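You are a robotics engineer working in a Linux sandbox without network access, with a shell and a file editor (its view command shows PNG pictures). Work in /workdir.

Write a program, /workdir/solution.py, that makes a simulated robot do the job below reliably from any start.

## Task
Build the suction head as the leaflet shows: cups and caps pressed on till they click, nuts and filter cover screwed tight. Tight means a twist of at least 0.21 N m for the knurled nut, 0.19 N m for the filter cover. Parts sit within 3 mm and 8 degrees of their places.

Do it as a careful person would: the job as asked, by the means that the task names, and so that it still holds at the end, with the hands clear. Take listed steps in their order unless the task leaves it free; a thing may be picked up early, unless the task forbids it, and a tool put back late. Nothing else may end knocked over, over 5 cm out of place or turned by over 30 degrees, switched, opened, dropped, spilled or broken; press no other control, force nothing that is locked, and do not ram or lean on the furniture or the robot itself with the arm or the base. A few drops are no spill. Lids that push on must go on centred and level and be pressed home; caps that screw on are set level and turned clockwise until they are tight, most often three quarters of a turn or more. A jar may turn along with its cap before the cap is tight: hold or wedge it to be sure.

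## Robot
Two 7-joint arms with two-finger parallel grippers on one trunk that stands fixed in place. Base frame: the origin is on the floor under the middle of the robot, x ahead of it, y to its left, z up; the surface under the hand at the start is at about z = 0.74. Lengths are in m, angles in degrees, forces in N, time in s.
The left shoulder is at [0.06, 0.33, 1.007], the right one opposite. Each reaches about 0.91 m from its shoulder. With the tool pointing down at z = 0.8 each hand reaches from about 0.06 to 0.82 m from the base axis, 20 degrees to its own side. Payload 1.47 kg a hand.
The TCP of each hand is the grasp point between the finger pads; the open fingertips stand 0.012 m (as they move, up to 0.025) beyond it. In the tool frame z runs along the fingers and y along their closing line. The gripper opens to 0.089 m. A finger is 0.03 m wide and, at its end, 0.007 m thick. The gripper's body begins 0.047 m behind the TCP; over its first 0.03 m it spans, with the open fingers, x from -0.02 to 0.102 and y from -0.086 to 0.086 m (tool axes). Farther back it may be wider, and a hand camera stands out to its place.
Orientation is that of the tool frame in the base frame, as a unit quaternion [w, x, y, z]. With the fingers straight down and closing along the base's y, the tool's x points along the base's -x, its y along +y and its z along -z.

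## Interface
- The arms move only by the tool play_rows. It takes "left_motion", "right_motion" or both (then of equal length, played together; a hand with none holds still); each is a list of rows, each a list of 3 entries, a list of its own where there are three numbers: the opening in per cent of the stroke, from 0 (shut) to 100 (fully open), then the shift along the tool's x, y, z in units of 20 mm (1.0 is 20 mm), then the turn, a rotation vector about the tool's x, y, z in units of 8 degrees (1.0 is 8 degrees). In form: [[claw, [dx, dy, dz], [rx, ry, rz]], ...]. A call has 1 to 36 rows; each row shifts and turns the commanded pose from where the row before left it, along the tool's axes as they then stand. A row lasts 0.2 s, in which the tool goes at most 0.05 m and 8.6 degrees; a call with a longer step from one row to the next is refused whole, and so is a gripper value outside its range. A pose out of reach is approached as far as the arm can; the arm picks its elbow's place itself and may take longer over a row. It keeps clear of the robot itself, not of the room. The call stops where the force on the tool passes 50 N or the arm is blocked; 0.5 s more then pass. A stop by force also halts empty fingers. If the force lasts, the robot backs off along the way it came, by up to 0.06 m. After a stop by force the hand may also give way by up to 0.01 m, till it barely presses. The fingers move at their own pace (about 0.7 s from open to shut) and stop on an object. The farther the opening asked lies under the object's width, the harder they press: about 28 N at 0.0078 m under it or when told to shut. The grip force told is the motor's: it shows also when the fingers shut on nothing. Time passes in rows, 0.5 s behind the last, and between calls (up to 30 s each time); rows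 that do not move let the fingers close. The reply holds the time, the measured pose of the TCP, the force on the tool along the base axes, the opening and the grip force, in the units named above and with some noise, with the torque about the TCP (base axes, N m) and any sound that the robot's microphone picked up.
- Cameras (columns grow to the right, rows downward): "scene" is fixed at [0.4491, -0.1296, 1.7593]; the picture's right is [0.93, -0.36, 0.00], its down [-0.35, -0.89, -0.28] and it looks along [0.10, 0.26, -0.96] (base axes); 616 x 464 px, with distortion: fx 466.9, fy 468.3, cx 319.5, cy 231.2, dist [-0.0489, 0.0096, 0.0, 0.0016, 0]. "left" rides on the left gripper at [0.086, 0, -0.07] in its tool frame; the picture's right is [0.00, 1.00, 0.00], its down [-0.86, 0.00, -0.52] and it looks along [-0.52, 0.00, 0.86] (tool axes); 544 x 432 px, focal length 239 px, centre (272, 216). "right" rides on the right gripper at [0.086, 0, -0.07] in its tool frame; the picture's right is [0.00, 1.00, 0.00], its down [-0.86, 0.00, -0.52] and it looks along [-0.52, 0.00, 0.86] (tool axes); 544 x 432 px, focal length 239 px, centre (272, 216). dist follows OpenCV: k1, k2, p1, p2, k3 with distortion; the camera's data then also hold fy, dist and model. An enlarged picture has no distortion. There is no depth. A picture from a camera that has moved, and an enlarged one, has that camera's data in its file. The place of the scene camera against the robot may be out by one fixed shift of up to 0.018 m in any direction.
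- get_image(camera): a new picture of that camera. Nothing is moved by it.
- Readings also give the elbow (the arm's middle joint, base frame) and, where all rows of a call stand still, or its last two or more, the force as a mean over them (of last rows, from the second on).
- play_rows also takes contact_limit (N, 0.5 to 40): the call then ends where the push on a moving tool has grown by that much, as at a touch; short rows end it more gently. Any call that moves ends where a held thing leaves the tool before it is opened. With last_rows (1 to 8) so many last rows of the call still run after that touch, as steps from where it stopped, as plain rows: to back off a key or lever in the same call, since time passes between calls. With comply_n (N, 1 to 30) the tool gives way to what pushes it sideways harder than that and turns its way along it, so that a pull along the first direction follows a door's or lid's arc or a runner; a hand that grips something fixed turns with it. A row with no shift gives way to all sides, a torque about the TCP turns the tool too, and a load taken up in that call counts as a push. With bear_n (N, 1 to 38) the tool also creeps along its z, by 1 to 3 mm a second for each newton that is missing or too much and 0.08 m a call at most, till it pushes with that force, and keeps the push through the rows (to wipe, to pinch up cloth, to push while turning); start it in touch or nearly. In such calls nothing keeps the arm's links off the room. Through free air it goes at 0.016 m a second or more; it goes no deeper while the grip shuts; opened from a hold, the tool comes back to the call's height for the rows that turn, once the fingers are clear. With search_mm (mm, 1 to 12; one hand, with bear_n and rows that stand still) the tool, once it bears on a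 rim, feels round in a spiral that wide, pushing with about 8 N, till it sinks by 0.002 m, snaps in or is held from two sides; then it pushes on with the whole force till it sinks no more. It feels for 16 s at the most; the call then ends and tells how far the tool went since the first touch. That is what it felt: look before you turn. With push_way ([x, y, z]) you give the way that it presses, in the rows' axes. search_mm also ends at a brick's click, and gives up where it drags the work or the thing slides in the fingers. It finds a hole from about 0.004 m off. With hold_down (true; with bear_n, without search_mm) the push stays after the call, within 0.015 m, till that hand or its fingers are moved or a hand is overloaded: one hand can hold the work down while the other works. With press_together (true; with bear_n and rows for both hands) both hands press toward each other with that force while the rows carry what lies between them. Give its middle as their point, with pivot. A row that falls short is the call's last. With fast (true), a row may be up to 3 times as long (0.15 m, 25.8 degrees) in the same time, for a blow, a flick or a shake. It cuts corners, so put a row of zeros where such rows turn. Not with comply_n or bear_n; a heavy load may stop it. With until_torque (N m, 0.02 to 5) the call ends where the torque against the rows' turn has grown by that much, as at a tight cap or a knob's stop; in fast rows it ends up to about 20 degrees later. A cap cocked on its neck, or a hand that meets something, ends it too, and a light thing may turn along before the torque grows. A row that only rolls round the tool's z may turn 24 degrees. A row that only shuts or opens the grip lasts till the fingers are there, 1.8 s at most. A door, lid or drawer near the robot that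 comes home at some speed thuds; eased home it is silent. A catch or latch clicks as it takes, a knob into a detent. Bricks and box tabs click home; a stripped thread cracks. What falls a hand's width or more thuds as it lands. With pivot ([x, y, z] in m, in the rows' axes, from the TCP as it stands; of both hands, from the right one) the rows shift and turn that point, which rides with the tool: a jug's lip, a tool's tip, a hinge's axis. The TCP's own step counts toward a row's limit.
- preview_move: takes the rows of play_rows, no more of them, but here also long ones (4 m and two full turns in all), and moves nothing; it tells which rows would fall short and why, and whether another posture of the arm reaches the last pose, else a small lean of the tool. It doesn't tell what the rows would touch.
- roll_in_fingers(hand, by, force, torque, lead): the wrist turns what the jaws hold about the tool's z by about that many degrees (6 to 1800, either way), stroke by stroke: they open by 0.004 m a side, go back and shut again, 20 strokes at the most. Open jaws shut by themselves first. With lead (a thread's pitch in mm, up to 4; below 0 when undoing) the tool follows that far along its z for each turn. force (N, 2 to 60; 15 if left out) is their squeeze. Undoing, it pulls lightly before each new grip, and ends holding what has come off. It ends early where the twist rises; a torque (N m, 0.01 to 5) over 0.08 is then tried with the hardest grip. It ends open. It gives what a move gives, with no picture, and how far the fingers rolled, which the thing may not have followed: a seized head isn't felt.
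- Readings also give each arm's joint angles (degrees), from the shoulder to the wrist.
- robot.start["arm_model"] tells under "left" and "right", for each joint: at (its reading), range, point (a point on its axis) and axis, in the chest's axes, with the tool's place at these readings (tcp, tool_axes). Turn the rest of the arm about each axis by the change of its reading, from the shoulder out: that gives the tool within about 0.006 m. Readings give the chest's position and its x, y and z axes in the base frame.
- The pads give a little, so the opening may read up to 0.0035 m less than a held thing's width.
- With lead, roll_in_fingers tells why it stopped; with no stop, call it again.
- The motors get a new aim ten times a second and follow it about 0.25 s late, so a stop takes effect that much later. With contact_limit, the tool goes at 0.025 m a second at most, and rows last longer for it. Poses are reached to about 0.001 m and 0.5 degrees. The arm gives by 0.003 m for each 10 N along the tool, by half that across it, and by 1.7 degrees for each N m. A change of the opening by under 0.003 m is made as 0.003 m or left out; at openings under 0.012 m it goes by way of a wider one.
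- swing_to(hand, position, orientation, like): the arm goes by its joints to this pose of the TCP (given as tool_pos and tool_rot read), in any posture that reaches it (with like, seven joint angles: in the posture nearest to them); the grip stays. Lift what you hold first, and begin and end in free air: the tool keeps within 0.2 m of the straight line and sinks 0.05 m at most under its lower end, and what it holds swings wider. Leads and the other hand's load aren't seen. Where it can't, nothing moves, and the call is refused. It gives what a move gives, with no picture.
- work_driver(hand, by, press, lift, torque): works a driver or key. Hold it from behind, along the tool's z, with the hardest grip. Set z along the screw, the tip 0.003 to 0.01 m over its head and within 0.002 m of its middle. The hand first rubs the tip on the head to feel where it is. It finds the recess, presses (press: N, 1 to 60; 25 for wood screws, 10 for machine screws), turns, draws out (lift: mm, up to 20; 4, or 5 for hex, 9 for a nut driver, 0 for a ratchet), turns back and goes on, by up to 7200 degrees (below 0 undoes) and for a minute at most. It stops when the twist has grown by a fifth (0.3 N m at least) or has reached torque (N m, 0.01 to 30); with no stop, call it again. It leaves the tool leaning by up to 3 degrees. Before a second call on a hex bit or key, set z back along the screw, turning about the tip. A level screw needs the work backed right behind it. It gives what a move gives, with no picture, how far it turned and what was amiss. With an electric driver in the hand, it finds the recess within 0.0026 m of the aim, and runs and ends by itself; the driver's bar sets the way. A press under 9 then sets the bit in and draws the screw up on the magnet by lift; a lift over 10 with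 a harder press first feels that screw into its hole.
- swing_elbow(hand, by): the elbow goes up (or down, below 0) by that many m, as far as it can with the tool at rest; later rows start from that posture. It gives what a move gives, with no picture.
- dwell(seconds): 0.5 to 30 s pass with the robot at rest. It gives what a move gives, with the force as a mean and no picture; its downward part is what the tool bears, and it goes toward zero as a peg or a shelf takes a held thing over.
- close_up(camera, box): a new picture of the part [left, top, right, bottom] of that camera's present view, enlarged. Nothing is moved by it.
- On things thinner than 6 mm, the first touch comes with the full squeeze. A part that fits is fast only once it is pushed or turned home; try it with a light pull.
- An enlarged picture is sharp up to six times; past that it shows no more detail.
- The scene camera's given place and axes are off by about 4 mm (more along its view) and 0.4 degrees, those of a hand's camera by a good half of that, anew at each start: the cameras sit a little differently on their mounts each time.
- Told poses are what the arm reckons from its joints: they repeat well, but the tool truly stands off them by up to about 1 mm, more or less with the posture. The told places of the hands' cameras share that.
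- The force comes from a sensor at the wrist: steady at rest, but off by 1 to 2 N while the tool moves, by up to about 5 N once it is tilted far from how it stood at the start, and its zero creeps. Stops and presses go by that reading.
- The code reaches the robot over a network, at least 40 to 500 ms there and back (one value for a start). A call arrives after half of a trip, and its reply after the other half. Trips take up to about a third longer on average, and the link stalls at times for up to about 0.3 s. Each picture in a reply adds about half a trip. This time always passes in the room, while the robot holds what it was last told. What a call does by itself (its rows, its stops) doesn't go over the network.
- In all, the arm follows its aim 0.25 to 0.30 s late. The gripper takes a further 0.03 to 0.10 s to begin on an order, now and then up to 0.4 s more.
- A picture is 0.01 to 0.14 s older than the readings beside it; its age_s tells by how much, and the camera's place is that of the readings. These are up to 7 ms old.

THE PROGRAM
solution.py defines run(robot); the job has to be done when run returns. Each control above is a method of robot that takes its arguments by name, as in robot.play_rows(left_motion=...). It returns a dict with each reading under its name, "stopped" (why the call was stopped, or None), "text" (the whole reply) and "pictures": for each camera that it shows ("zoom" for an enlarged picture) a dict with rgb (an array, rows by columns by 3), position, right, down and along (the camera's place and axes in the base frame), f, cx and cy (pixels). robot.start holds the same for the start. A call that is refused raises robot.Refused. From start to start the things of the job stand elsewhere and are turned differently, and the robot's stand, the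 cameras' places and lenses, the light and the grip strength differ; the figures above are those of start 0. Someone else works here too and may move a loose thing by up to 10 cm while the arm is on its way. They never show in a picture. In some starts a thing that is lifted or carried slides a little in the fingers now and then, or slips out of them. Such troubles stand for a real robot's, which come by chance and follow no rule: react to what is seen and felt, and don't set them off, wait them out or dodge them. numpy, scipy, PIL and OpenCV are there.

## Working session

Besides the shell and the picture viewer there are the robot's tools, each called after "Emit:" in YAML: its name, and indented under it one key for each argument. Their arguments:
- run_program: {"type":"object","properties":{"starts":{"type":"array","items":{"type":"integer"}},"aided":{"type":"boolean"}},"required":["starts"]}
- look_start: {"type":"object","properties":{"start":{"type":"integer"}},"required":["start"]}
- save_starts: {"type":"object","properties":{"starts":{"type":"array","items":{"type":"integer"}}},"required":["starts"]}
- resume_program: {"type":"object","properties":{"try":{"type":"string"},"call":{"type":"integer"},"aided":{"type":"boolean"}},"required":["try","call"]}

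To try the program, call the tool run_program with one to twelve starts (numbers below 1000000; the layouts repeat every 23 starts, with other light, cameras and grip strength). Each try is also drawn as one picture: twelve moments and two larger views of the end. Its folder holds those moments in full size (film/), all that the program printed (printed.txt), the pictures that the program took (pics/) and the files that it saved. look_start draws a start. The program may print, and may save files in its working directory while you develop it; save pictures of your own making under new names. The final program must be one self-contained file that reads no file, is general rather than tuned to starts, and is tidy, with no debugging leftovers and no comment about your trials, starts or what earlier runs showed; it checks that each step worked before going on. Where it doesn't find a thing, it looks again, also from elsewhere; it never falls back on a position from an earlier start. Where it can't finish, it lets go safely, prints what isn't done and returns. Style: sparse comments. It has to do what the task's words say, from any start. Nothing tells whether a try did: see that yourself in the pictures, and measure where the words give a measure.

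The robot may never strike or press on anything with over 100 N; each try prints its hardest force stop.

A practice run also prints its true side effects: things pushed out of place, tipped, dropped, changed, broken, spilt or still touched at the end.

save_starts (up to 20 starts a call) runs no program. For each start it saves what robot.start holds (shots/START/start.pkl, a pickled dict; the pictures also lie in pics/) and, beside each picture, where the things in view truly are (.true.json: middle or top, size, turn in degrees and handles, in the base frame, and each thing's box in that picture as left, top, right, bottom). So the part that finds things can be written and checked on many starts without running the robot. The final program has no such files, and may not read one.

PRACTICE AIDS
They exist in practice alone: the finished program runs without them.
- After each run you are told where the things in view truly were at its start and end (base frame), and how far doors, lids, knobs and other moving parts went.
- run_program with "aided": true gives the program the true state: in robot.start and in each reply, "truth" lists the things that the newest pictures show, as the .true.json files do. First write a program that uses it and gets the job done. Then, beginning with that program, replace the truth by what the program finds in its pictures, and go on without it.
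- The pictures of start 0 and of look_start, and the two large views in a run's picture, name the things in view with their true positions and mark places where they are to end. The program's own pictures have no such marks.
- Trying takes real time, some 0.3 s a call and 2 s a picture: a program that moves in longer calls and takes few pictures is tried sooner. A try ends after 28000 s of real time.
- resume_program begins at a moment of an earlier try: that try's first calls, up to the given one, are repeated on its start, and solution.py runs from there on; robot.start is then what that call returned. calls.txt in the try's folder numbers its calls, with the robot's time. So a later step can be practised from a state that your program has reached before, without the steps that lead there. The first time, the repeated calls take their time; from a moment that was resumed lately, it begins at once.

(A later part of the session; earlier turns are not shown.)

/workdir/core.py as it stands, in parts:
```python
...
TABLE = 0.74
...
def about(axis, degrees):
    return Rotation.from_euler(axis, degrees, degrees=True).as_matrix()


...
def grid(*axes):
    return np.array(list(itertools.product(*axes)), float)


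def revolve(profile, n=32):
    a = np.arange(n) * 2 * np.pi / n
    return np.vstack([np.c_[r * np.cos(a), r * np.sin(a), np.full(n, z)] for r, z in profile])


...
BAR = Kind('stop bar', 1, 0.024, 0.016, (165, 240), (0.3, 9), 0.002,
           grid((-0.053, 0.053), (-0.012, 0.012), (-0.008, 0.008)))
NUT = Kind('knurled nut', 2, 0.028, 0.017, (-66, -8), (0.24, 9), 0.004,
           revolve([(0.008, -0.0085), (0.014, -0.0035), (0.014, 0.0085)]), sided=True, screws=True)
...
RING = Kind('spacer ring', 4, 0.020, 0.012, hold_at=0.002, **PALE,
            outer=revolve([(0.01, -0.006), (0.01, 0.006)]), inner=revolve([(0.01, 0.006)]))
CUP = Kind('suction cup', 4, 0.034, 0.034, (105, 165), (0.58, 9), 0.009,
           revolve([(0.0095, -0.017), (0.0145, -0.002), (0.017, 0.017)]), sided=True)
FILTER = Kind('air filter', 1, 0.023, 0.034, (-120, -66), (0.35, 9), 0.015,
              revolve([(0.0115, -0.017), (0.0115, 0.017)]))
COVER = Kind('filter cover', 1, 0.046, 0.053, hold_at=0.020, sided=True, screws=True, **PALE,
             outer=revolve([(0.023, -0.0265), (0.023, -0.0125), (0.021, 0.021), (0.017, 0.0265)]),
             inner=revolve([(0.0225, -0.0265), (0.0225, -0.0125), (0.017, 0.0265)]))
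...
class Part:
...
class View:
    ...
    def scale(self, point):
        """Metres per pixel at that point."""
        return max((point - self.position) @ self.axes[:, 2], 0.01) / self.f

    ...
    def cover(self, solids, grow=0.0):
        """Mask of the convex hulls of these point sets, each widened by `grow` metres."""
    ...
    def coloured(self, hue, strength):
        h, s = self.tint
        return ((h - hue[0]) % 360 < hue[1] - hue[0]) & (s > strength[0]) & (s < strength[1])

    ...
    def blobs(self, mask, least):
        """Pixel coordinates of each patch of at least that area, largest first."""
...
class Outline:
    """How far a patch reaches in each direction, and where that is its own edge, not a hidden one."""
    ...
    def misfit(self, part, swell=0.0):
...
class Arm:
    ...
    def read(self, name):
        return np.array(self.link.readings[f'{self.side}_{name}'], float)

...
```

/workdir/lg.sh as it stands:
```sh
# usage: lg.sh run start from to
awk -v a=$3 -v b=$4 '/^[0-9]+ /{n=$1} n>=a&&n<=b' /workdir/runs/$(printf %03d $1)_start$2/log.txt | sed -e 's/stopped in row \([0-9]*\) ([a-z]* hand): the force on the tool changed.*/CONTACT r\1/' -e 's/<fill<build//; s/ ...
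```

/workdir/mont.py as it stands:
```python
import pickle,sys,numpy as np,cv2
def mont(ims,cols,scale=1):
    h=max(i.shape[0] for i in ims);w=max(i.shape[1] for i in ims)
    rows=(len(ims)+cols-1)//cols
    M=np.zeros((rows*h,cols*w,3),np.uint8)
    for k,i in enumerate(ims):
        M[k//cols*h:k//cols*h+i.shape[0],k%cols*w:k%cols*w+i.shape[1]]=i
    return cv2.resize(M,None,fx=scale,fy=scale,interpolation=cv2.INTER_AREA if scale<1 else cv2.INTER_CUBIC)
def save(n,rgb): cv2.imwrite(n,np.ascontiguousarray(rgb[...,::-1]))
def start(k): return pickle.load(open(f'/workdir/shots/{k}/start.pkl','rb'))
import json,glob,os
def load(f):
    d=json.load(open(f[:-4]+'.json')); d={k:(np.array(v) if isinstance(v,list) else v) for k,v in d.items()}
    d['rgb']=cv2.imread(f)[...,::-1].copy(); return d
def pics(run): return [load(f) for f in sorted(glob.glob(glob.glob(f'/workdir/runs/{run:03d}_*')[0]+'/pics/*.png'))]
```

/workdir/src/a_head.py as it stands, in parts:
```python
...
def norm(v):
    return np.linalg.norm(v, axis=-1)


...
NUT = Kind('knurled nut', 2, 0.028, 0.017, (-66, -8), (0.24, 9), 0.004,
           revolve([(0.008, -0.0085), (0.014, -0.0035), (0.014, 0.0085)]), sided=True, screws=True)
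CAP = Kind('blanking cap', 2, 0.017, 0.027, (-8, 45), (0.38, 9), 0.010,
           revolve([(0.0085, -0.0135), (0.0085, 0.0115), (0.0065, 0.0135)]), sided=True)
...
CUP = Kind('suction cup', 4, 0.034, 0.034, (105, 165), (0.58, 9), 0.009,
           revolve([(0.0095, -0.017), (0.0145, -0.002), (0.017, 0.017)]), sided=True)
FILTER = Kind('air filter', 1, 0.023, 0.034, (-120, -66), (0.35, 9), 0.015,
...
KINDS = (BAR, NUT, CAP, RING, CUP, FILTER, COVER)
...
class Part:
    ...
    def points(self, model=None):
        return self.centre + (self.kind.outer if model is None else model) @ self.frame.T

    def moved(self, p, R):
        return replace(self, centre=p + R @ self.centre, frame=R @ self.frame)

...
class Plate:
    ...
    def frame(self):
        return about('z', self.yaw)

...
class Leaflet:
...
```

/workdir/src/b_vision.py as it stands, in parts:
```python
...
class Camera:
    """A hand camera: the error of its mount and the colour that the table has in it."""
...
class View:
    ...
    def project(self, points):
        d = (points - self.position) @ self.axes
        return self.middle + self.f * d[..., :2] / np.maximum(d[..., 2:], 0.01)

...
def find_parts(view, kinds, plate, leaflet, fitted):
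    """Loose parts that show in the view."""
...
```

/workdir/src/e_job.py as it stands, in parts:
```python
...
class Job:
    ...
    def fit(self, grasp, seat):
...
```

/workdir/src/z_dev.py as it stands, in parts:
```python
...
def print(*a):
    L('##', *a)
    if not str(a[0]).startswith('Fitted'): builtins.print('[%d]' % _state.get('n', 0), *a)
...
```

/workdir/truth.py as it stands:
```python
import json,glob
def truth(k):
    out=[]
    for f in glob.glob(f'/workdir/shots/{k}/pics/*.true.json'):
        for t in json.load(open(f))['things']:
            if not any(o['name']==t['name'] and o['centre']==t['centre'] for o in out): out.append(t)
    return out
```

View /workdir/view/a.png

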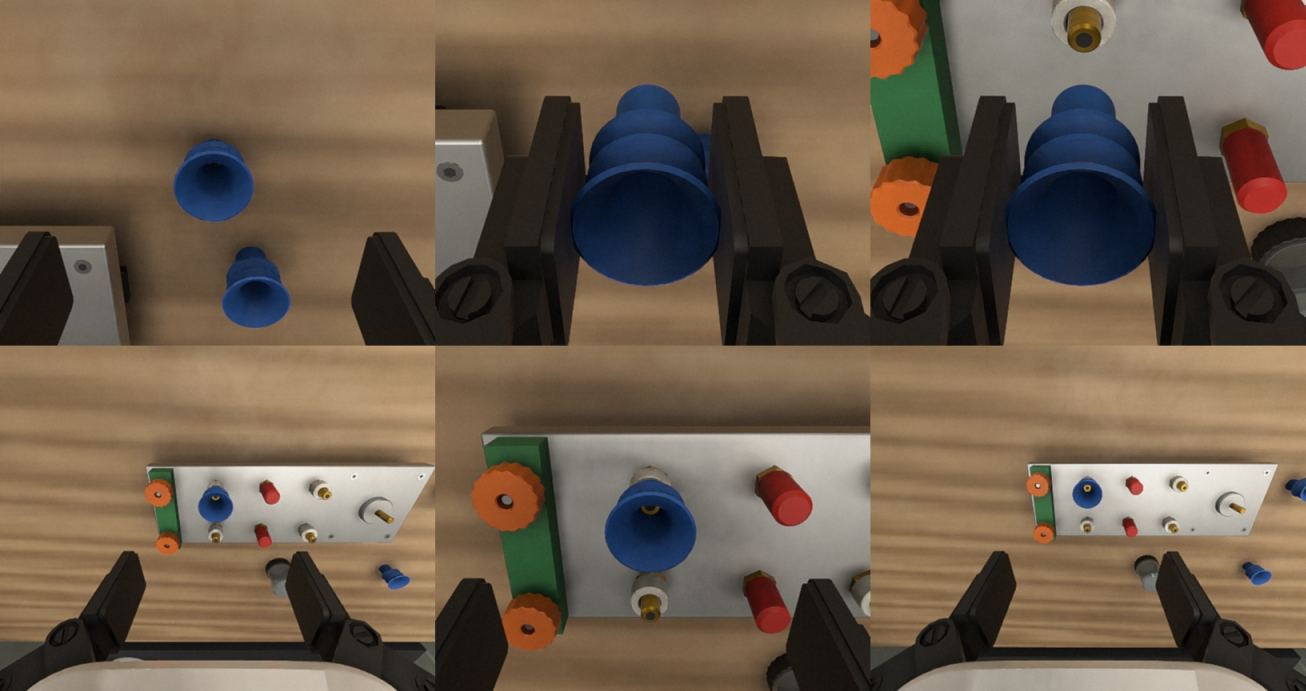

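```bash
cd /workdir && sh lg.sh 12 103 27 36 200 | grep -v "seen in [3-6] " ; sh lg.sh 12 103 70 84 130; sh lg.sh 12 103 96 101 130;  sh lg.sh 12 103 124 140 210; grep "plan\|##" runs/012_start103/log.txt | tail -42 | cut -c1-140 | awk 'NR%3==0'
```

```text
27 l look<gaze<calibrate<get_bearings pic 14
 plan ('left', 'bar [0.7862 0.4943 0.748 ] up1.0 d1.2', array([0.7856, 0.4912, 0.7704]), 'toolz', array([ 0.06, 0.3 , -0.95]), 'cost 3.0') True 0.0s
28 t50 l swing<travel<approach [0.7863 0.4899 0.8311] F [0.5, 0.2, 0.4] Tz 0.02 g 0.0887 0.0 [-6, 67, -4, 38, -14, 70, 76] 
29 l look<approach pic 15
 seen in 15 ring [0.796 0.3748 0.746 ] up1.0 d0.3; bar [0.7857 0.4935 0.748 ] up1.0 d0.4 missing []
 plan ('left', 'bar [0.7857 0.4935 0.748 ] up1.0 d0.4', array([0.7851, 0.4904, 0.7704]), 'toolz', array([ 0.06, 0.3 , -0.95]), 'cost 2.4') True 0.0s
30 t52 l move<go<take [0.7855 0.4907 0.7948] F [0.2, -0.1, 0.8] Tz 0.0 g 0.036 0.0 
31 t53 l grip<take [0.7853 0.4907 0.7944] F [0.4, 0.1, 0.7] Tz 0.01 g 0.036 0.1 
32 t55 l move<feel<take [0.7851 0.4904 0.7699] F [0.0, -0.1, 0.8] Tz 0.0 g 0.036 0.0 
33 t56 l grip<take [0.7849 0.4904 0.7695] F [0.0, -0.2, 0.6] Tz 0.0 g 0.0241 27.4 
34 t58 l move<lift<take [0.7855 0.4903 0.8306] F [0.1, 0.0, 0.1] Tz 0.0 g 0.0241 27.8 
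35 l look<inspect<take pic 16
## Setback: the stop bar is not held so that it can be fitted.
36 t60 l swing<travel<put_down<recover [0.5996 0.3968 0.8297] F [0.2, -0.2, 0.2] Tz 0.0 g 0.0241 27.9 [0, 22, -1, 114, -26, 43, 96] 
70 t98 l move<go<travel [0.5356 0.3023 0.849 ] F [0.1, 0.2, 0.1] Tz 0.0 g 0.0275 27.8 
71 t100 l swing<travel<insert<fit [0.636 0.246 0.8675] F [0.3, 0.1, 0.0] Tz -0.01 g 0.0275 27.7 [8, 27, 0, 98, 0, 55, 9] 
72 l look<inspect<insert<fit pic 23
73 t101 l move<go<insert [0.6354 0.2461 0.843 ] F [-0.1, 0.0, 0.7] Tz 0.0 g 0.0275 28.5 
74 t103 l move<feel<insert [0.6352 0.2461 0.8357] F [-0.5, 0.2, 0.2] Tz 0.0 g 0.0275 27.9 ['CONTACT r5
75 t104 l move<feel<insert [0.6352 0.246 0.8357] F [-0.5, 0.3, 0.5] Tz 0.0 g 0.0275 28.1 ['CONTACT r3
## The knurled nut has not found its seat; feeling for it.
76 t107 l bear<insert<fit [0.6343 0.2451 0.8288] F [0.7, -0.2, 0.3] Tz 0.0 g 0.0275 27.8 ['the left tool went since the first touc
77 t169 l roll<screw [0.6342 0.2454 0.8261] F [-0.2, 0.4, 0.3] Tz 0.0 g 0.0415 0.0 [-22, 36, 36, 98, -25, 54, -166] ['fingers roll
78 t229 l roll<screw [0.6345 0.245 0.8219] F [-0.1, 0.2, 0.2] Tz -0.01 g 0.0411 0.1 [-21, 37, 36, 98, -26, 55, -167] ['fingers rol
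79 t254 l roll<screw [0.6346 0.2456 0.821 ] F [0.2, 0.3, -0.2] Tz -0.01 g 0.0411 0.1 [-13, 34, 25, 98, -17, 53, -113] ['fingers ro
80 t254 l move<twist<screw [0.6346 0.2456 0.821 ] F [0.1, 0.1, 0.0] Tz -0.01 g 0.0411 0.0 
81 t256 l grip<twist<screw [0.6346 0.2456 0.8211] F [-1.4, 0.7, 1.8] Tz 0.0 g 0.0269 27.8 
82 t256 l move<twist<screw [0.6346 0.2456 0.821 ] F [1.7, -0.7, 0.2] Tz 0.28 g 0.0269 28.0 
83 t257 l grip<screw<fit [0.6346 0.2456 0.821 ] F [0.2, 0.2, 0.1] Tz 0.0 g 0.0422 0.1 
84 t259 l move<lift<screw [0.6342 0.2464 0.8805] F [0.3, 0.4, -0.1] Tz -0.01 g 0.0422 0.1 
## The knurled nut took 2123 degrees and 0.29 N m.
96 l look<inspect<insert<fit pic 27
97 t275 l move<go<insert [0.5668 0.2459 0.8431] F [0.2, 0.2, 0.4] Tz 0.0 g 0.0269 27.5 
98 t276 l move<feel<insert [0.5673 0.2458 0.8372] F [0.0, 0.5, 0.6] Tz -0.01 g 0.0269 28.3 ['CONTACT r4
99 t277 l move<feel<insert [0.5673 0.2457 0.8372] F [0.1, 0.4, 0.5] Tz -0.01 g 0.0269 27.6 ['CONTACT r3
## The knurled nut has not found its seat; feeling for it.
100 t284 l bear<insert<fit [0.5642 0.2452 0.8289] F [0.7, 0.4, 1.1] Tz -0.01 g 0.0269 28.1 ['the left tool went since the first to
101 t346 l roll<screw [0.566 0.2454 0.8268] F [0.4, 0.2, 0.1] Tz -0.01 g 0.0411 0.0 [-32, 25, 44, 117, -23, 46, -175] ['fingers ro
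124 l look<approach pic 29
 seen in 29 cap [ 0.5074 -0.1061 0.7485] up0.0 d0.4; cup [ 0.4459 -0.0697 0.757 ] up1.0 d0.5; cup [ 0.5863 -0.2361 0.757 ] up1.0 d0.5 missing []
 plan ('left', 'cap [ 0.5074 -0.1061 0.7485] up0.0 d0.4', array([ 0.5023, -0.0925, 0.771 ]), 'toolz', array([ 0.18, -0.47, -0.87]), 'cost 2.0') False 0.0s
125 t453 l move<go<take [ 0.5024 -0.0924 0.7956] F [-1.0, -0.1, -0.4] Tz 0.06 g 0.0289 0.0 
126 t454 l grip<take [ 0.5024 -0.0926 0.7959] F [-0.7, 0.1, -0.8] Tz 0.04 g 0.0289 0.0 
127 t456 l move<feel<take [ 0.5021 -0.0924 0.7713] F [-1.1, 0.4, -0.8] Tz 0.07 g 0.0289 0.0 
128 t457 l grip<take [ 0.5025 -0.0922 0.771 ] F [-1.0, 0.3, -0.5] Tz 0.06 g 0.0173 27.4 
129 t458 l move<lift<take [ 0.5021 -0.092 0.8306] F [-0.9, 0.2, -0.6] Tz 0.04 g 0.0173 27.9 
130 l look<inspect<take pic 30
131 t460 l move<go<travel [ 0.502 -0.0919 0.8876] F [-0.6, 0.0, -0.8] Tz 0.04 g 0.016 0.5 
## Setback: the blanking cap slipped out of the fingers.
132 t461 l grip<recover [ 0.5022 -0.092 0.888 ] F [-0.9, 0.2, -0.6] Tz 0.06 g 0.0887 0.1 ['heard: thud']
133 t462 l move<lift<recover [ 0.502 -0.0922 0.9202] F [-0.5, 0.3, -1.0] Tz 0.01 g 0.0887 0.1 
134 l look<recover pic 31
 seen in 31 filter [ 0.7285 -0.1559 0.757 ] up1.0 d0.8; cap [ 0.6549 -0.1113 0.7485] up0.0 d0.8; cup [ 0.5863 -0.2361 0.757 ] up1.0 d0.5; cup [ 0.4459 -0.0697 0.757 ] up1.0 d0.5; cup [ 0.7398 -0.0404 0.757 ] up
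135 t465 l swing<travel<overview<search [0.49 0.1001 1.0201] F [0.0, 0.4, -0.2] Tz -0.01 g 0.0887 0.0 [36, -7, -5, 120, -10, 56, 36] 
136 l look<overview<search<recover pic 32
137 t467 l swing<travel<overview<search [0.7097 0.0996 1.0189] F [-0.5, 0.2, -0.8] Tz -0.03 g 0.0887 0.1 [23, 22, -2, 90, -16, 40, 32] 
138 l look<overview<search<recover pic 33
 seen in 32 ring [0.4909 0.3807 0.746 ] up1.0 d0.2; cup [0.5094 0.1215 0.757 ] up1.0 d0.8; ring [0.506 0.1978 0.746 ] up1.0 d0.8; cap [0.4554 0.0427 0.7485] up0.0 d0.8; cup [ 0.4459 -0.0697 0.757 ] up1.0 d0.5; 
 seen in 33 ring [0.796 0.3748 0.746 ] up1.0 d0.3; ring [0.7143 0.02 0.746 ] up1.0 d0.8; cup [0.5094 0.1209 0.757 ] up1.0 d0.8; filter [ 0.7295 -0.1572 0.757 ] up1.0 d0.9; cup [ 0.7417 -0.0418 0.757 ] up1.0 d0.
 plan ('right', 'cap [ 0.6574 -0.1115 0.7485] up0.0 d1.0', array([ 0.6574, -0.1115, 0.7668]), 'toolz', array([ 0., 0., -1.]), 'cost 0.3') False 1.4s
139 t473 l swing<travel<park<use [0.2996 0.5999 1.0199] F [0.0, 0.1, -0.1] Tz -0.01 g 0.0887 0.0 [-49, -23, 0, 130, 0, 72, -48] 
140 t475 r swing<travel<approach [ 0.6583 -0.111 0.8259] F [-0.1, 0.6, -0.4] Tz 0.01 g 0.0887 0.1 [20, 41, 0, 82, 0, 57, 16] 
  plan ('right', 'cap [ 0.3279 -0.0965  0.7485] up0.0 d0.2', array([ 0.3436, -0.1057,  0.7673]), 'toolz', array([-0.75,  0.43, -0.5 ]), 'cos
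  plan ('left', 'cap [ 0.3272 -0.0997  0.7535] up-1.0 d0.2', array([ 0.3041, -0.0997,  0.7755]), 'toolz', array([ 0.87, -0.  , -0.5 ]), 'cos
  plan ('right', 'cap [ 0.3264 -0.0987  0.7485] up0.0 d0.2', array([ 0.3419, -0.1082,  0.7673]), 'toolz', array([-0.74,  0.45, -0.5 ]), 'cos
  plan ('left', 'cap [ 0.3275 -0.0989  0.7535] up-1.0 d0.2', array([ 0.3044, -0.0989,  0.7755]), 'toolz', array([ 0.87, -0.  , -0.5 ]), 'cos
  plan ('right', 'cap [ 0.328  -0.0966  0.7485] up0.0 d0.2', array([ 0.3433, -0.1063,  0.7673]), 'toolz', array([-0.73,  0.46, -0.5 ]), 'cos
  plan ('left', 'cap [ 0.3283 -0.0995  0.7535] up-1.0 d0.2', array([ 0.3051, -0.0995,  0.7755]), 'toolz', array([ 0.87, -0.  , -0.5 ]), 'cos
  plan ('right', 'cap [ 0.3255 -0.0997  0.7485] up0.0 d0.2', array([ 0.3411, -0.109 ,  0.7673]), 'toolz', array([-0.74,  0.44, -0.5 ]), 'cos
  plan ('left', 'cap [ 0.3282 -0.0992  0.7535] up-1.0 d0.2', array([ 0.3051, -0.0992,  0.7755]), 'toolz', array([ 0.87, -0.  , -0.5 ]), 'cos
  plan ('right', 'cap [ 0.3278 -0.0976  0.7485] up0.0 d0.2', array([ 0.3432, -0.1074,  0.7673]), 'toolz', array([-0.73,  0.46, -0.5 ]), 'cos
  plan ('left', 'cap [ 0.3278 -0.0994  0.7535] up-1.0 d0.2', array([ 0.3046, -0.0994,  0.7755]), 'toolz', array([ 0.87, -0.  , -0.5 ]), 'cos
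  plan ('right', 'cap [ 0.3262 -0.0993  0.7485] up0.0 d0.3', array([ 0.3418, -0.1083,  0.7688]), 'toolz', array([-0.69,  0.4 , -0.6 ]), 'cos
  plan ('left', 'cap [ 0.3282 -0.0985  0.7535] up-1.0 d0.2', array([ 0.305 , -0.0985,  0.7755]), 'toolz', array([ 0.87, -0.  , -0.5 ]), 'cos
  plan ('right', 'cap [ 0.3266 -0.0976  0.7485] up0.0 d0.3', array([ 0.3424, -0.1065,  0.7673]), 'toolz', array([-0.75,  0.42, -0.5 ]), 'cos
## Not done: blanking cap, blanking cap, spacer ring, spacer ring, spacer ring, spacer ring, suction cup, suction cup, suction cup, suction 
```

```bash
cd /workdir && cat > rep.py <<'EOF'
from mont import *
exec(open('/workdir/src/a_head.py').read()+open('/workdir/src/b_vision.py').read())
np.set_printoptions(precision=4,suppress=True,linewidth=170)
KN={k.name:k for k in KINDS}
class Run:
    def __init__(s,run,st):
        s.d=f'/workdir/runs/{run:03d}_start{st}'; s.R=pickle.load(open(s.d+'/rec.pkl','rb')); s.files=sorted(glob.glob(s.d+'/pics/*.png'))
        s.cam={}; s.plate={}
        for h,(m,w,p) in s.R['cams'].items():
            c=Camera(); c.mount=m; c.wood=w; c.slack=.0015; s.cam[h]=c; s.plate[h]=Plate(*p)
        s.meta={r[1]:r for r in s.R['rec'] if r[0]=='view'}; s.leaflet=Leaflet(s.R['leaflet'])
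        s.notes=[r for r in s.R['rec'] if r[0]!='view']
    def view(s,n):
        _,_,h,tool,gap=s.meta[n]; v=View(load(s.files[n]),s.cam[h],tool,gap); v.side=h; return v
def draw(v,parts,im=None,col=(255,0,255)):
    im=v.picture['rgb'].copy() if im is None else im
    for p in parts:
        cv2.polylines(im,[cv2.convexHull(np.rint(v.project(p.points())*16).astype(np.int32))],True,col,1,cv2.LINE_AA,4)
    return im
def crop(v,im,P,r=90,k=1.5):
    u,w=v.project(P); return cv2.resize(cv2.getRectSubPix(im,(2*r,2*r),(float(u),float(w))),None,fx=k,fy=k)
EOF
grep -c "not found its seat" runs/012*/log.txt; grep -h "not found its seat" runs/012*/log.txt | sort | uniq -c; grep "seen in" runs/012_start103/log.txt | sed -n '14,26p' | cut -c1-90; python -c "
from rep import *
r=Run(12,103); ims=[]
for n in range(34,58):
    v=r.view(n); P=[p for p in find_parts(v,[CAP],r.plate[v.side],r.leaflet,[])]
    c=P[0].centre if P else v.tool[0]+v.tool[1]@[0,0,.02]
    im=crop(v,v.picture['rgb'],c,80 if P and v.f<500 else 130,1); im=cv2.resize(im,(240,240)); cv2.putText(im,'%d %s'%(n,'%.0f'%P[0].frame[2,2] if P else ''),(3,18),0,.6,(255,255,0),2); ims.append(im)
save('view/a.png',mont(ims,8,.85))"
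```

```text
runs/012_start100/log.txt:2
runs/012_start101/log.txt:0
runs/012_start102/log.txt:0
runs/012_start103/log.txt:2
      2 ## The blanking cap has not found its seat; feeling for it.
      2 ## The knurled nut has not found its seat; feeling for it.
  seen in 36 cap [ 0.325  -0.1006  0.7485] up0.0 d0.2 missing []
  seen in 38 cap [ 0.3282 -0.1     0.7535] up-1.0 d0.2 missing []
  seen in 39 cap [ 0.3282 -0.1     0.7535] up-1.0 d0.2 missing []
  seen in 40 ring [0.5072 0.1989 0.746 ] up1.0 d0.7; cup [ 0.4488 -0.068   0.757 ] up1.0 d
  seen in 41 cap [ 0.3721 -0.1405  0.7535] up1.0 d0.4; cup [ 0.4483 -0.0676  0.757 ] up1.0
  seen in 42 cap [ 0.3717 -0.14    0.7535] up-1.0 d0.2 missing []
  seen in 43 cap [ 0.3717 -0.14    0.7535] up-1.0 d0.2; cup [ 0.4479 -0.0674  0.757 ] up1.
  seen in 45 cap [ 0.3261 -0.0994  0.7485] up0.0 d0.2; cup [ 0.4479 -0.0674  0.757 ] up1.0
  seen in 46 cap [ 0.3268 -0.099   0.7485] up0.0 d0.2 missing []
  seen in 48 cap [ 0.3275 -0.0992  0.7535] up-1.0 d0.2 missing []
  seen in 49 cap [ 0.3275 -0.0992  0.7535] up-1.0 d0.2 missing []
  seen in 51 cap [ 0.3279 -0.0965  0.7485] up0.0 d0.2; cup [ 0.4479 -0.0674  0.757 ] up1.0
  seen in 52 cap [ 0.3283 -0.0961  0.7485] up0.0 d0.2 missing []
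```

View /workdir/view/a.png

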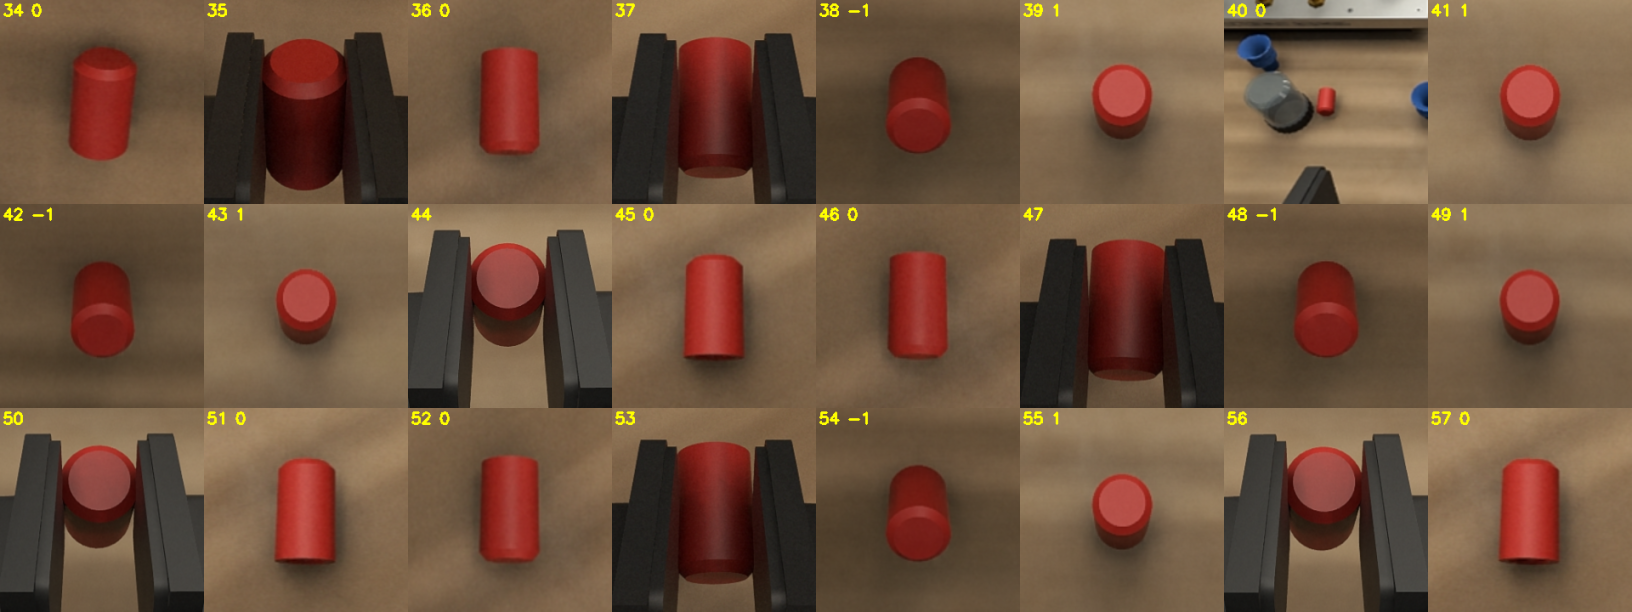

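```bash
cd /workdir && cat > prof.py <<'EOF'
from rep import *
import sys
runs=[Run(int(sys.argv[1]),int(s)) for s in sys.argv[2:]]
data={k:[] for k in KINDS}
_id=identify
def identify(o,k,f):
    p=_id(o,k,f)
    if p is not None and o.free.mean()>.9 and f==TABLE and o.view.scale(p.centre)<.0005 and (p.ready or k is CAP and p.lying): data[k].append((o,p))
    return p
import rep; rep.identify=identify
for r in runs:
    held={n[1] for n in r.notes}
    for n in list(r.meta)[:75]:
        if n in held: continue
        v=r.view(n)
        if v.f>300: rep.find_parts(v,KINDS,r.plate[v.side],r.leaflet,[])
def go(k,x0,mk):
    D=data[k][:30]
    if not D: return
    def res(x):
        k.outer=mk(x[:len(x0)]); out=[]
        if k.inner is not None: k.inner=k.outer[-32:] if k is RING else None
        for i,(o,p) in enumerate(D):
            d=x[len(x0)+3*i:][:3]; q=Part(k,p.centre+[d[0],d[1],0],about('z',d[2]*1000)@p.frame); out.append(np.r_[o.misfit(q),d[2]*10])
        return np.r_[np.concatenate(out),(x[:len(x0)]-x0)*300]
    x=np.r_[x0,np.zeros(3*len(D))]; r0=res(x); s=least_squares(res,x,loss='soft_l1',x_scale=1e-3,max_nfev=15)
    print(k.name,len(D),'rms px %.2f -> %.2f'%(r0.std(),s.fun.std()),s.x[:len(x0)]*1000,'shift rms',s.x[len(x0):].reshape(-1,3)[:,:2].std()*1000)
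go(CUP,[.0095,.0145,-.002,.017,.017],lambda x:revolve([(x[0],-.017),(x[1],x[2]),(x[3],x[4])]))
go(NUT,[.008,.014,-.0035,.0085],lambda x:revolve([(x[0],-.0085),(x[1],x[2]),(x[1],x[3])]))
go(CAP,[.0085,.0115,.0065,.0135],lambda x:revolve([(x[0],-x[3]),(x[0],x[1]),(x[2],x[3])]))
go(RING,[.01,.006],lambda x:revolve([(x[0],-.006),(x[0],x[1])]))
go(BAR,[.053,.012,.008],lambda x:grid((-x[0],x[0]),(-x[1],x[1]),(-.008,x[2])))
go(FILTER,[.0115,.017],lambda x:revolve([(x[0],-.017),(x[0],x[1])]))
go(COVER,[.023,-.0125,.021,.021,.017,.0265],lambda x:revolve([(x[0],-.0265),(x[0],x[1]),(x[2],x[3]),(x[4],x[5])]))
EOF
OMP_NUM_THREADS=1 python prof.py 12 100 101 102 103
```

```text
suction cup 12 rms px 0.59 -> 0.46 [ 9.0944 14.4064 -1.7254 17.1076 16.6466] shift rms 0.08458784705988961
knurled nut 11 rms px 0.51 -> 0.45 [ 8.     13.9592 -1.5553  9.4358] shift rms 0.5477269631987673
blanking cap 30 rms px 0.57 -> 0.54 [ 8.3958 11.5393  6.6871 13.5082] shift rms 0.04645790094351051
spacer ring 19 rms px 0.37 -> 0.20 [10.2794  5.0093] shift rms 0.3860808652010334
stop bar 4 rms px 0.70 -> 0.49 [52.083  11.8114  8.0979] shift rms 0.25617608107505585
```

```bash
cd /workdir && sed -i 's/(0.014, -0.0035), (0.014, 0.0085)/(0.014, -0.0025), (0.014, 0.0085)/; s/(0.0095, -0.017), (0.0145, -0.002), (0.017, 0.017)/(0.009, -0.017), (0.0144, -0.0017), (0.017, 0.017)/' src/a_head.py && cat > bias.py <<'EOF'
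from rep import *
from truth import truth
import sys,collections
E=collections.defaultdict(list)
for a in sys.argv[1:]:
    run,st=map(int,a.split(':')); r=Run(run,st); T=truth(st%23); held={n[1] for n in r.notes}; mine=[]
    for n in list(r.meta)[:90]:
        if n in held or n<15: continue
        v=r.view(n)
        if v.f<300: continue
        for p in find_parts(v,KINDS,r.plate[v.side],r.leaflet,[]):
            for t in T:
                d=p.centre[:2]-t['centre'][:2]
                if t['name']==p.kind.name and norm(d)<.005 and p.doubt<.0004:
                    w=(p.centre-v.position)[:2]
                    if norm(w)>.04: w/=norm(w); mine.append((p.kind.name,v.side,d,w))
    for h in('left','right'):
        m=[x for x in mine if x[1]==h]
        if m: print(a,h,'plate',r.plate[h].xy,'parts mean err',np.mean([x[2] for x in m],0)*1e3,len(m))
    for k,h,d,w in mine:
        d=d-(r.plate[h].xy-np.round(r.plate[h].xy/.025)*.025); E[k].append((d@w,d@[-w[1],w[0]]))
for k,v in E.items(): print(k,len(v),np.mean(v,0)*1e3,np.std(v,0)*1e3)
EOF
OMP_NUM_THREADS=1 python bias.py 12:100 12:101 12:102 12:103
cat > held.py <<'EOF'
from rep import *
import sys
def fit_held(v,load):
    k=load.kind; p,R=v.tool
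    want=load.moved(p,R); roi=v.cover([want.points()],.007)
    fingers=v.fingers()
    mask=v.coloured(k.hue,k.strength)&roi&~fingers
    B=v.blobs(mask,200)
    if not B: return None
    o=Outline(v,B[0],fingers|~roi)
    def mk(x): return Part(k,load.centre+[x[0],0,x[1]],about('y',x[2]*1000)@load.frame).moved(p,R)
    xs=[]
    def mk1(x): xs.append(np.array(x)); return mk([x[0],0,0])
    f=o.fit(mk1,[0.]); return f,xs[-1],o
for a in sys.argv[1:]:
    run,st=map(int,a.split(':')); r=Run(run,st); out=[]
    for tag,n,h,load,_ in r.notes:
        if tag!='held' or n>85: continue
        v=r.view(n); L=Part(KN[load[0]],load[1],load[2]); z=fit_held(v,L)
        out.append('%d%s:'%(n,load[0].split()[-1][:3])+('-' if z is None else '%.1f/%.1f'%(z[1][0]*1e3,z[0].doubt*1e3)))
    print(a,' '.join(out))
EOF
OMP_NUM_THREADS=1 python held.py 12:100 12:101 12:102 12:103 | cut -c1-900
```

```text
12:100 left plate [0.6005 0.0748] parts mean err [ 0.5672 -0.4618] 13
12:100 right plate [0.6001 0.0745] parts mean err [-0.4201 -0.8313] 1
12:101 left plate [0.599  0.0251] parts mean err [-0.7607  0.142 ] 8
12:101 right plate [0.5997 0.0246] parts mean err [-0.7513 -0.7006] 4
12:102 left plate [0.5992 0.0245] parts mean err [-0.48   -0.5645] 12
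12:102 right plate [0.5997 0.0256] parts mean err [-0.1977 -0.3543] 2
12:103 left plate [0.6013 0.1258] parts mean err [1.0134 1.0957] 6
12:103 right plate [0.6005 0.126 ] parts mean err [0.1904 1.3672] 1
spacer ring 21 [0.0263 0.18  ] [0.3838 0.3629]
knurled nut 7 [0.0195 0.1112] [0.1798 0.2745]
blanking cap 7 [0.424  0.1407] [0.4131 0.3966]
suction cup 11 [0.484  0.4859] [0.6152 0.4375]
stop bar 1 [-0.526  -0.7006] [0. 0.]
12:100 16bar:-7.6/0.0 17bar:-6.6/0.4 22nut:-0.5/0.3 23nut:-0.6/0.1 26nut:-0.6/0.8 28nut:0.4/0.5 29nut:0.1/0.4 32cap:0.1/0.3 34cap:-1.4/0.6 36cap:0.0/0.6 37cap:0.0/1.2 40cap:-0.2/0.3 42cap:0.6/0.5 44cap:-0.1/0.6 45cap:0.4/0.2 48rin:-0.2/0.3 49rin:-0.0/10.6 52rin:-0.5/0.3 53rin:5.4/2.0 56rin:0.1/0.1 57rin:0.0/10.7 60rin:-0.1/0.3 61rin:0.1/0.1 65cup:-0.3/0.8 66cup:0.2/0.7 69cup:0.8/0.8 70cup:1.0/1.3 73cup:-0.5/0.6 74cup:-0.1/0.6
12:101 16bar:-0.5/0.2 18bar:-2.9/1.5 19bar:-5.2/1.5 22nut:-0.3/0.1 23nut:0.0/0.3 26nut:0.3/0.4 27nut:-0.1/0.4 30cap:0.6/0.4 32cap:0.2/0.5 34cap:-0.1/0.9 35cap:0.2/0.4 38cap:0.2/0.3 40cap:-1.6/0.3 42cap:-0.1/1.0 43cap:0.0/0.1 46rin:-0.0/0.1 47rin:-0.0/10.6 50rin:-0.1/0.1 51rin:-0.2/0.2 54rin:-0.5/0.4 55rin:-0.0/10.6 58rin:-0.4/0.3 59rin:-5.2/1.9 62cup:1.0/0.6 63cup:0.9/0.7
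12:102 16bar:-7.6/0.8 17bar:-8.7/0.6 20nut:0.9/0.5 21nut:0.3/0.3 24nut:-0.1/0.8 26nut:0.2/0.5 27nut:-0.6/0.4 30cap:-0.0/0.1 33cap:0.2/0.3 35cap:0.2/0.6 36cap:-2.3/0.7 39cap:0.3/0.1 41cap:-1.4/0.5 43cap:0.2/0.1 44cap:-0.5/0.1 47rin:-0.2/0.4 48rin:0.0/10.6 51rin:-1.6/0.5 52rin:5.7/2.0 55rin:0.1/0.3 56rin:1.7/6.4 59rin:-0.4/0.2 60rin:-0.2/0.2 63cup:1.2/1.4 64cup:0.5/1.3 67cup:-0.6/0.9 68cup:0.6/0.8 71cup:-0.4/1.4 72cup:-0.2/1.3
12:103 16bar:-2.1/1.2 18bar:-7.0/0.8 19bar:-6.5/1.2 22nut:0.7/0.5 23nut:0.8/0.3 26nut:0.0/1.2 27nut:2.9/0.3 30cap:-1.5/0.4 35cap:-0.2/0.2 37cap:1.0/0.4 44cap:1.8/1.3 47cap:1.5/0.7 50cap:2.5/1.4 53cap:0.9/0.1 56cap:2.4/1.4 59cap:1.0/0.2 62cap:3.5/1.4 65cap:1.5/0.2 68cap:2.2/1.5 71cap:1.3/0.3 74cap:3.4/1.4 77cap:0.5/0.3 80cap:2.6/1.5 83cap:0.4/0.4
```

```bash
cd /workdir && ls && wc -l src/*.py && cat src/a_head.py
```

```text
ba0.py
bias.py
cal4.pkl
cal8.pkl
col.py
core.py
dbg.py
e1.py
e2.py
e3.py
e4.py
e5.py
e6.py
geo0.py
held.py
lg.sh
lib0.py
m0.txt
m1.txt
mk.sh
mock.py
mont.py
only_survey.py
ov.py
pics
plates.pkl
plates.py
prof.py
rep.py
runs
shots
solution.py
src
start0
t_vis.py
truth.py
view
  192 src/a_head.py
  284 src/b_vision.py
  204 src/c_arm.py
  268 src/d_plan.py
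  416 src/e_job.py
   53 src/z_dev.py
 1417 total
"""Builds the suction head: stop bar, nuts, caps, spacer rings, cups, air filter, filter cover."""
import itertools
from dataclasses import dataclass, replace
from functools import cached_property, lru_cache

import cv2
import numpy as np
from scipy import ndimage
from scipy.optimize import least_squares
from scipy.spatial.transform import Rotation

TABLE = 0.74
UP = np.array([0.0, 0.0, 1.0])
STROKE = 0.0888
FINGERTIP = 0.025
CAMERA = np.array([0.086, 0.0, -0.0707])
CAMERA_AXES = np.array([[0, -0.855, -0.518], [1, 0, 0], [0, -0.518, 0.855]])

# The manifold plate, measured from the middle of its six nipples; heights are in the base frame.
NIPPLES = np.array([(x, y) for y in (0, 0.06, -0.06) for x in (0.03, -0.03)])
STUDS = np.array([(0.034, 0.12), (-0.034, 0.12)])
PIN = np.array([0.0, -0.14])
PLATE_LOW, PLATE_HIGH = np.array([-0.054, -0.1875]), np.array([0.054, 0.139])
PLATE_TOP = 0.778
NIPPLE_TIP = 0.8055
PIN_TIP = 0.809


class Retry(Exception):
    """A step went wrong in a way that a fresh look and another go may mend."""


class GiveUp(Exception):
    """The job cannot be finished."""


def about(axis, degrees):
    return Rotation.from_euler(axis, degrees, degrees=True).as_matrix()


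@lru_cache(maxsize=4096)
def facing(yaw, lean=0):
    """Tool pointing down, camera on the -x side at yaw 0; a positive lean raises the camera."""
    return about('z', yaw) @ np.diag([-1.0, 1, -1]) @ about('y', lean)


def bearing(v):
    return float(np.degrees(np.arctan2(v[1], v[0])))


def angle_between(a, b):
    return float(np.degrees(np.arccos(np.clip((np.trace(a.T @ b) - 1) / 2, -1, 1))))


def norm(v):
    return np.linalg.norm(v, axis=-1)


def grid(*axes):
    return np.array(list(itertools.product(*axes)), float)


def revolve(profile, n=32):
    a = np.arange(n) * 2 * np.pi / n
    return np.vstack([np.c_[r * np.cos(a), r * np.sin(a), np.full(n, z)] for r, z in profile])


@dataclass(eq=False)
class Kind:
    name: str
    count: int
    width: float
    height: float
    hue: tuple              # range of the colour's direction from that of the table, degrees
    strength: tuple         # range of its distance from that of the table
    hold_at: float          # height of the fingertips over the part's underside
    outer: np.ndarray
    inner: np.ndarray = None    # what always shows, where the rest may blend into the table
    sided: bool = False
    screws: bool = False


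PALE = dict(hue=(95, 175), strength=(0.13, 0.55))
BAR = Kind('stop bar', 1, 0.024, 0.016, (165, 240), (0.3, 9), 0.002,
           grid((-0.053, 0.053), (-0.012, 0.012), (-0.008, 0.008)))
NUT = Kind('knurled nut', 2, 0.028, 0.017, (-66, -8), (0.24, 9), 0.004,
           revolve([(0.008, -0.0085), (0.014, -0.0025), (0.014, 0.0085)]), sided=True, screws=True)
CAP = Kind('blanking cap', 2, 0.017, 0.027, (-8, 45), (0.38, 9), 0.010,
           revolve([(0.0085, -0.0135), (0.0085, 0.0115), (0.0065, 0.0135)]), sided=True)
RING = Kind('spacer ring', 4, 0.020, 0.012, hold_at=0.002, **PALE,
            outer=revolve([(0.01, -0.006), (0.01, 0.006)]), inner=revolve([(0.01, 0.006)]))
CUP = Kind('suction cup', 4, 0.034, 0.034, (105, 165), (0.58, 9), 0.009,
           revolve([(0.009, -0.017), (0.0144, -0.0017), (0.017, 0.017)]), sided=True)
FILTER = Kind('air filter', 1, 0.023, 0.034, (-120, -66), (0.35, 9), 0.015,
              revolve([(0.0115, -0.017), (0.0115, 0.017)]))
COVER = Kind('filter cover', 1, 0.046, 0.053, hold_at=0.020, sided=True, screws=True, **PALE,
             outer=revolve([(0.023, -0.0265), (0.023, -0.0125), (0.021, 0.021), (0.017, 0.0265)]),
             inner=revolve([(0.0225, -0.0265), (0.0225, -0.0125), (0.017, 0.0265)]))
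KINDS = (BAR, NUT, CAP, RING, CUP, FILTER, COVER)


@dataclass(eq=False)
class Part:
    kind: Kind
    centre: np.ndarray
    frame: np.ndarray       # z along the part's axis, x along the bar
    doubt: float = 0.0

    def points(self, model=None):
        return self.centre + (self.kind.outer if model is None else model) @ self.frame.T

    def moved(self, p, R):
        return replace(self, centre=p + R @ self.centre, frame=R @ self.frame)

    def seen_from(self, p, R):
        return self.moved(-R.T @ p, R.T)

    @property
    def lying(self):
        return abs(self.frame[2, 2]) < 0.7

    @property
    def ready(self):
        return not self.lying and (self.frame[2, 2] > 0 or not self.kind.sided)

    @property
    def bottom(self):
        return self.points()[:, 2].min()

    def posts(self):
        """Upright cylinders (x, y, radius, top) that cover the part."""
        top, r = self.points()[:, 2].max(), self.kind.width / 2
        if self.kind is BAR:
            line, r = np.outer(np.linspace(-0.046, 0.046, 9), self.frame[:, 0]), r + 0.0015
        elif self.lying:
            line = np.outer(np.array([-1, 0, 1]) * max(self.kind.height / 2 - r / 2, 0), self.frame[:, 2])
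            r += 0.001
        else:
            line = np.zeros((1, 3))
        return [(x, y, r, top) for x, y, _ in self.centre + line]


def resting(kind, xy, yaw, tip, floor):
    """A part on a level surface, tipped over by 0, 90 or 180 degrees."""
    frame = about('z', yaw) @ about('x' if kind is BAR else 'y', tip)
    return Part(kind, np.array([xy[0], xy[1], floor - (kind.outer @ frame[2]).min()]), frame)


@dataclass
class Plate:
    xy: np.ndarray
    yaw: float

    @cached_property
    def frame(self):
        return about('z', self.yaw)

    def at(self, local, z):
        xy = self.xy + np.asarray(local) @ self.frame[:2, :2].T
        return np.concatenate([xy, np.full(xy.shape[:-1] + (1,), z)], axis=-1)

    def outside(self, points):
        """Level distance from the plate's edge."""
        local = (points[..., :2] - self.xy) @ self.frame[:2, :2]
        return norm(np.maximum(np.maximum(PLATE_LOW - local, local - PLATE_HIGH), 0))

    def block(self):
        corners = grid(*zip(PLATE_LOW, PLATE_HIGH))
        return np.vstack([self.at(corners, PLATE_TOP), self.at(corners, PLATE_TOP - 0.015)])


@dataclass
class Leaflet:
    ends: np.ndarray        # of its lower edge, right to left

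    @cached_property
    def axes(self):
        along = (self.ends[1] - self.ends[0]) / norm(self.ends[1] - self.ends[0])
        return along, np.cross(along, UP)

    def distance(self, points):
        along, back = self.axes
        d = points - self.ends[0]
        side = np.maximum(-d @ along, (points - self.ends[1]) @ along)
        front = d[:, 2] * np.sin(np.radians(25)) - d @ back * np.cos(np.radians(25))
        return np.hypot(np.maximum(side, 0), np.maximum(front, 0))

    def sheet(self):
        return np.vstack([self.ends, self.ends + 0.12 * self.axes[1] + 0.17 * UP,
                          self.ends + 0.2 * self.axes[1]])
```

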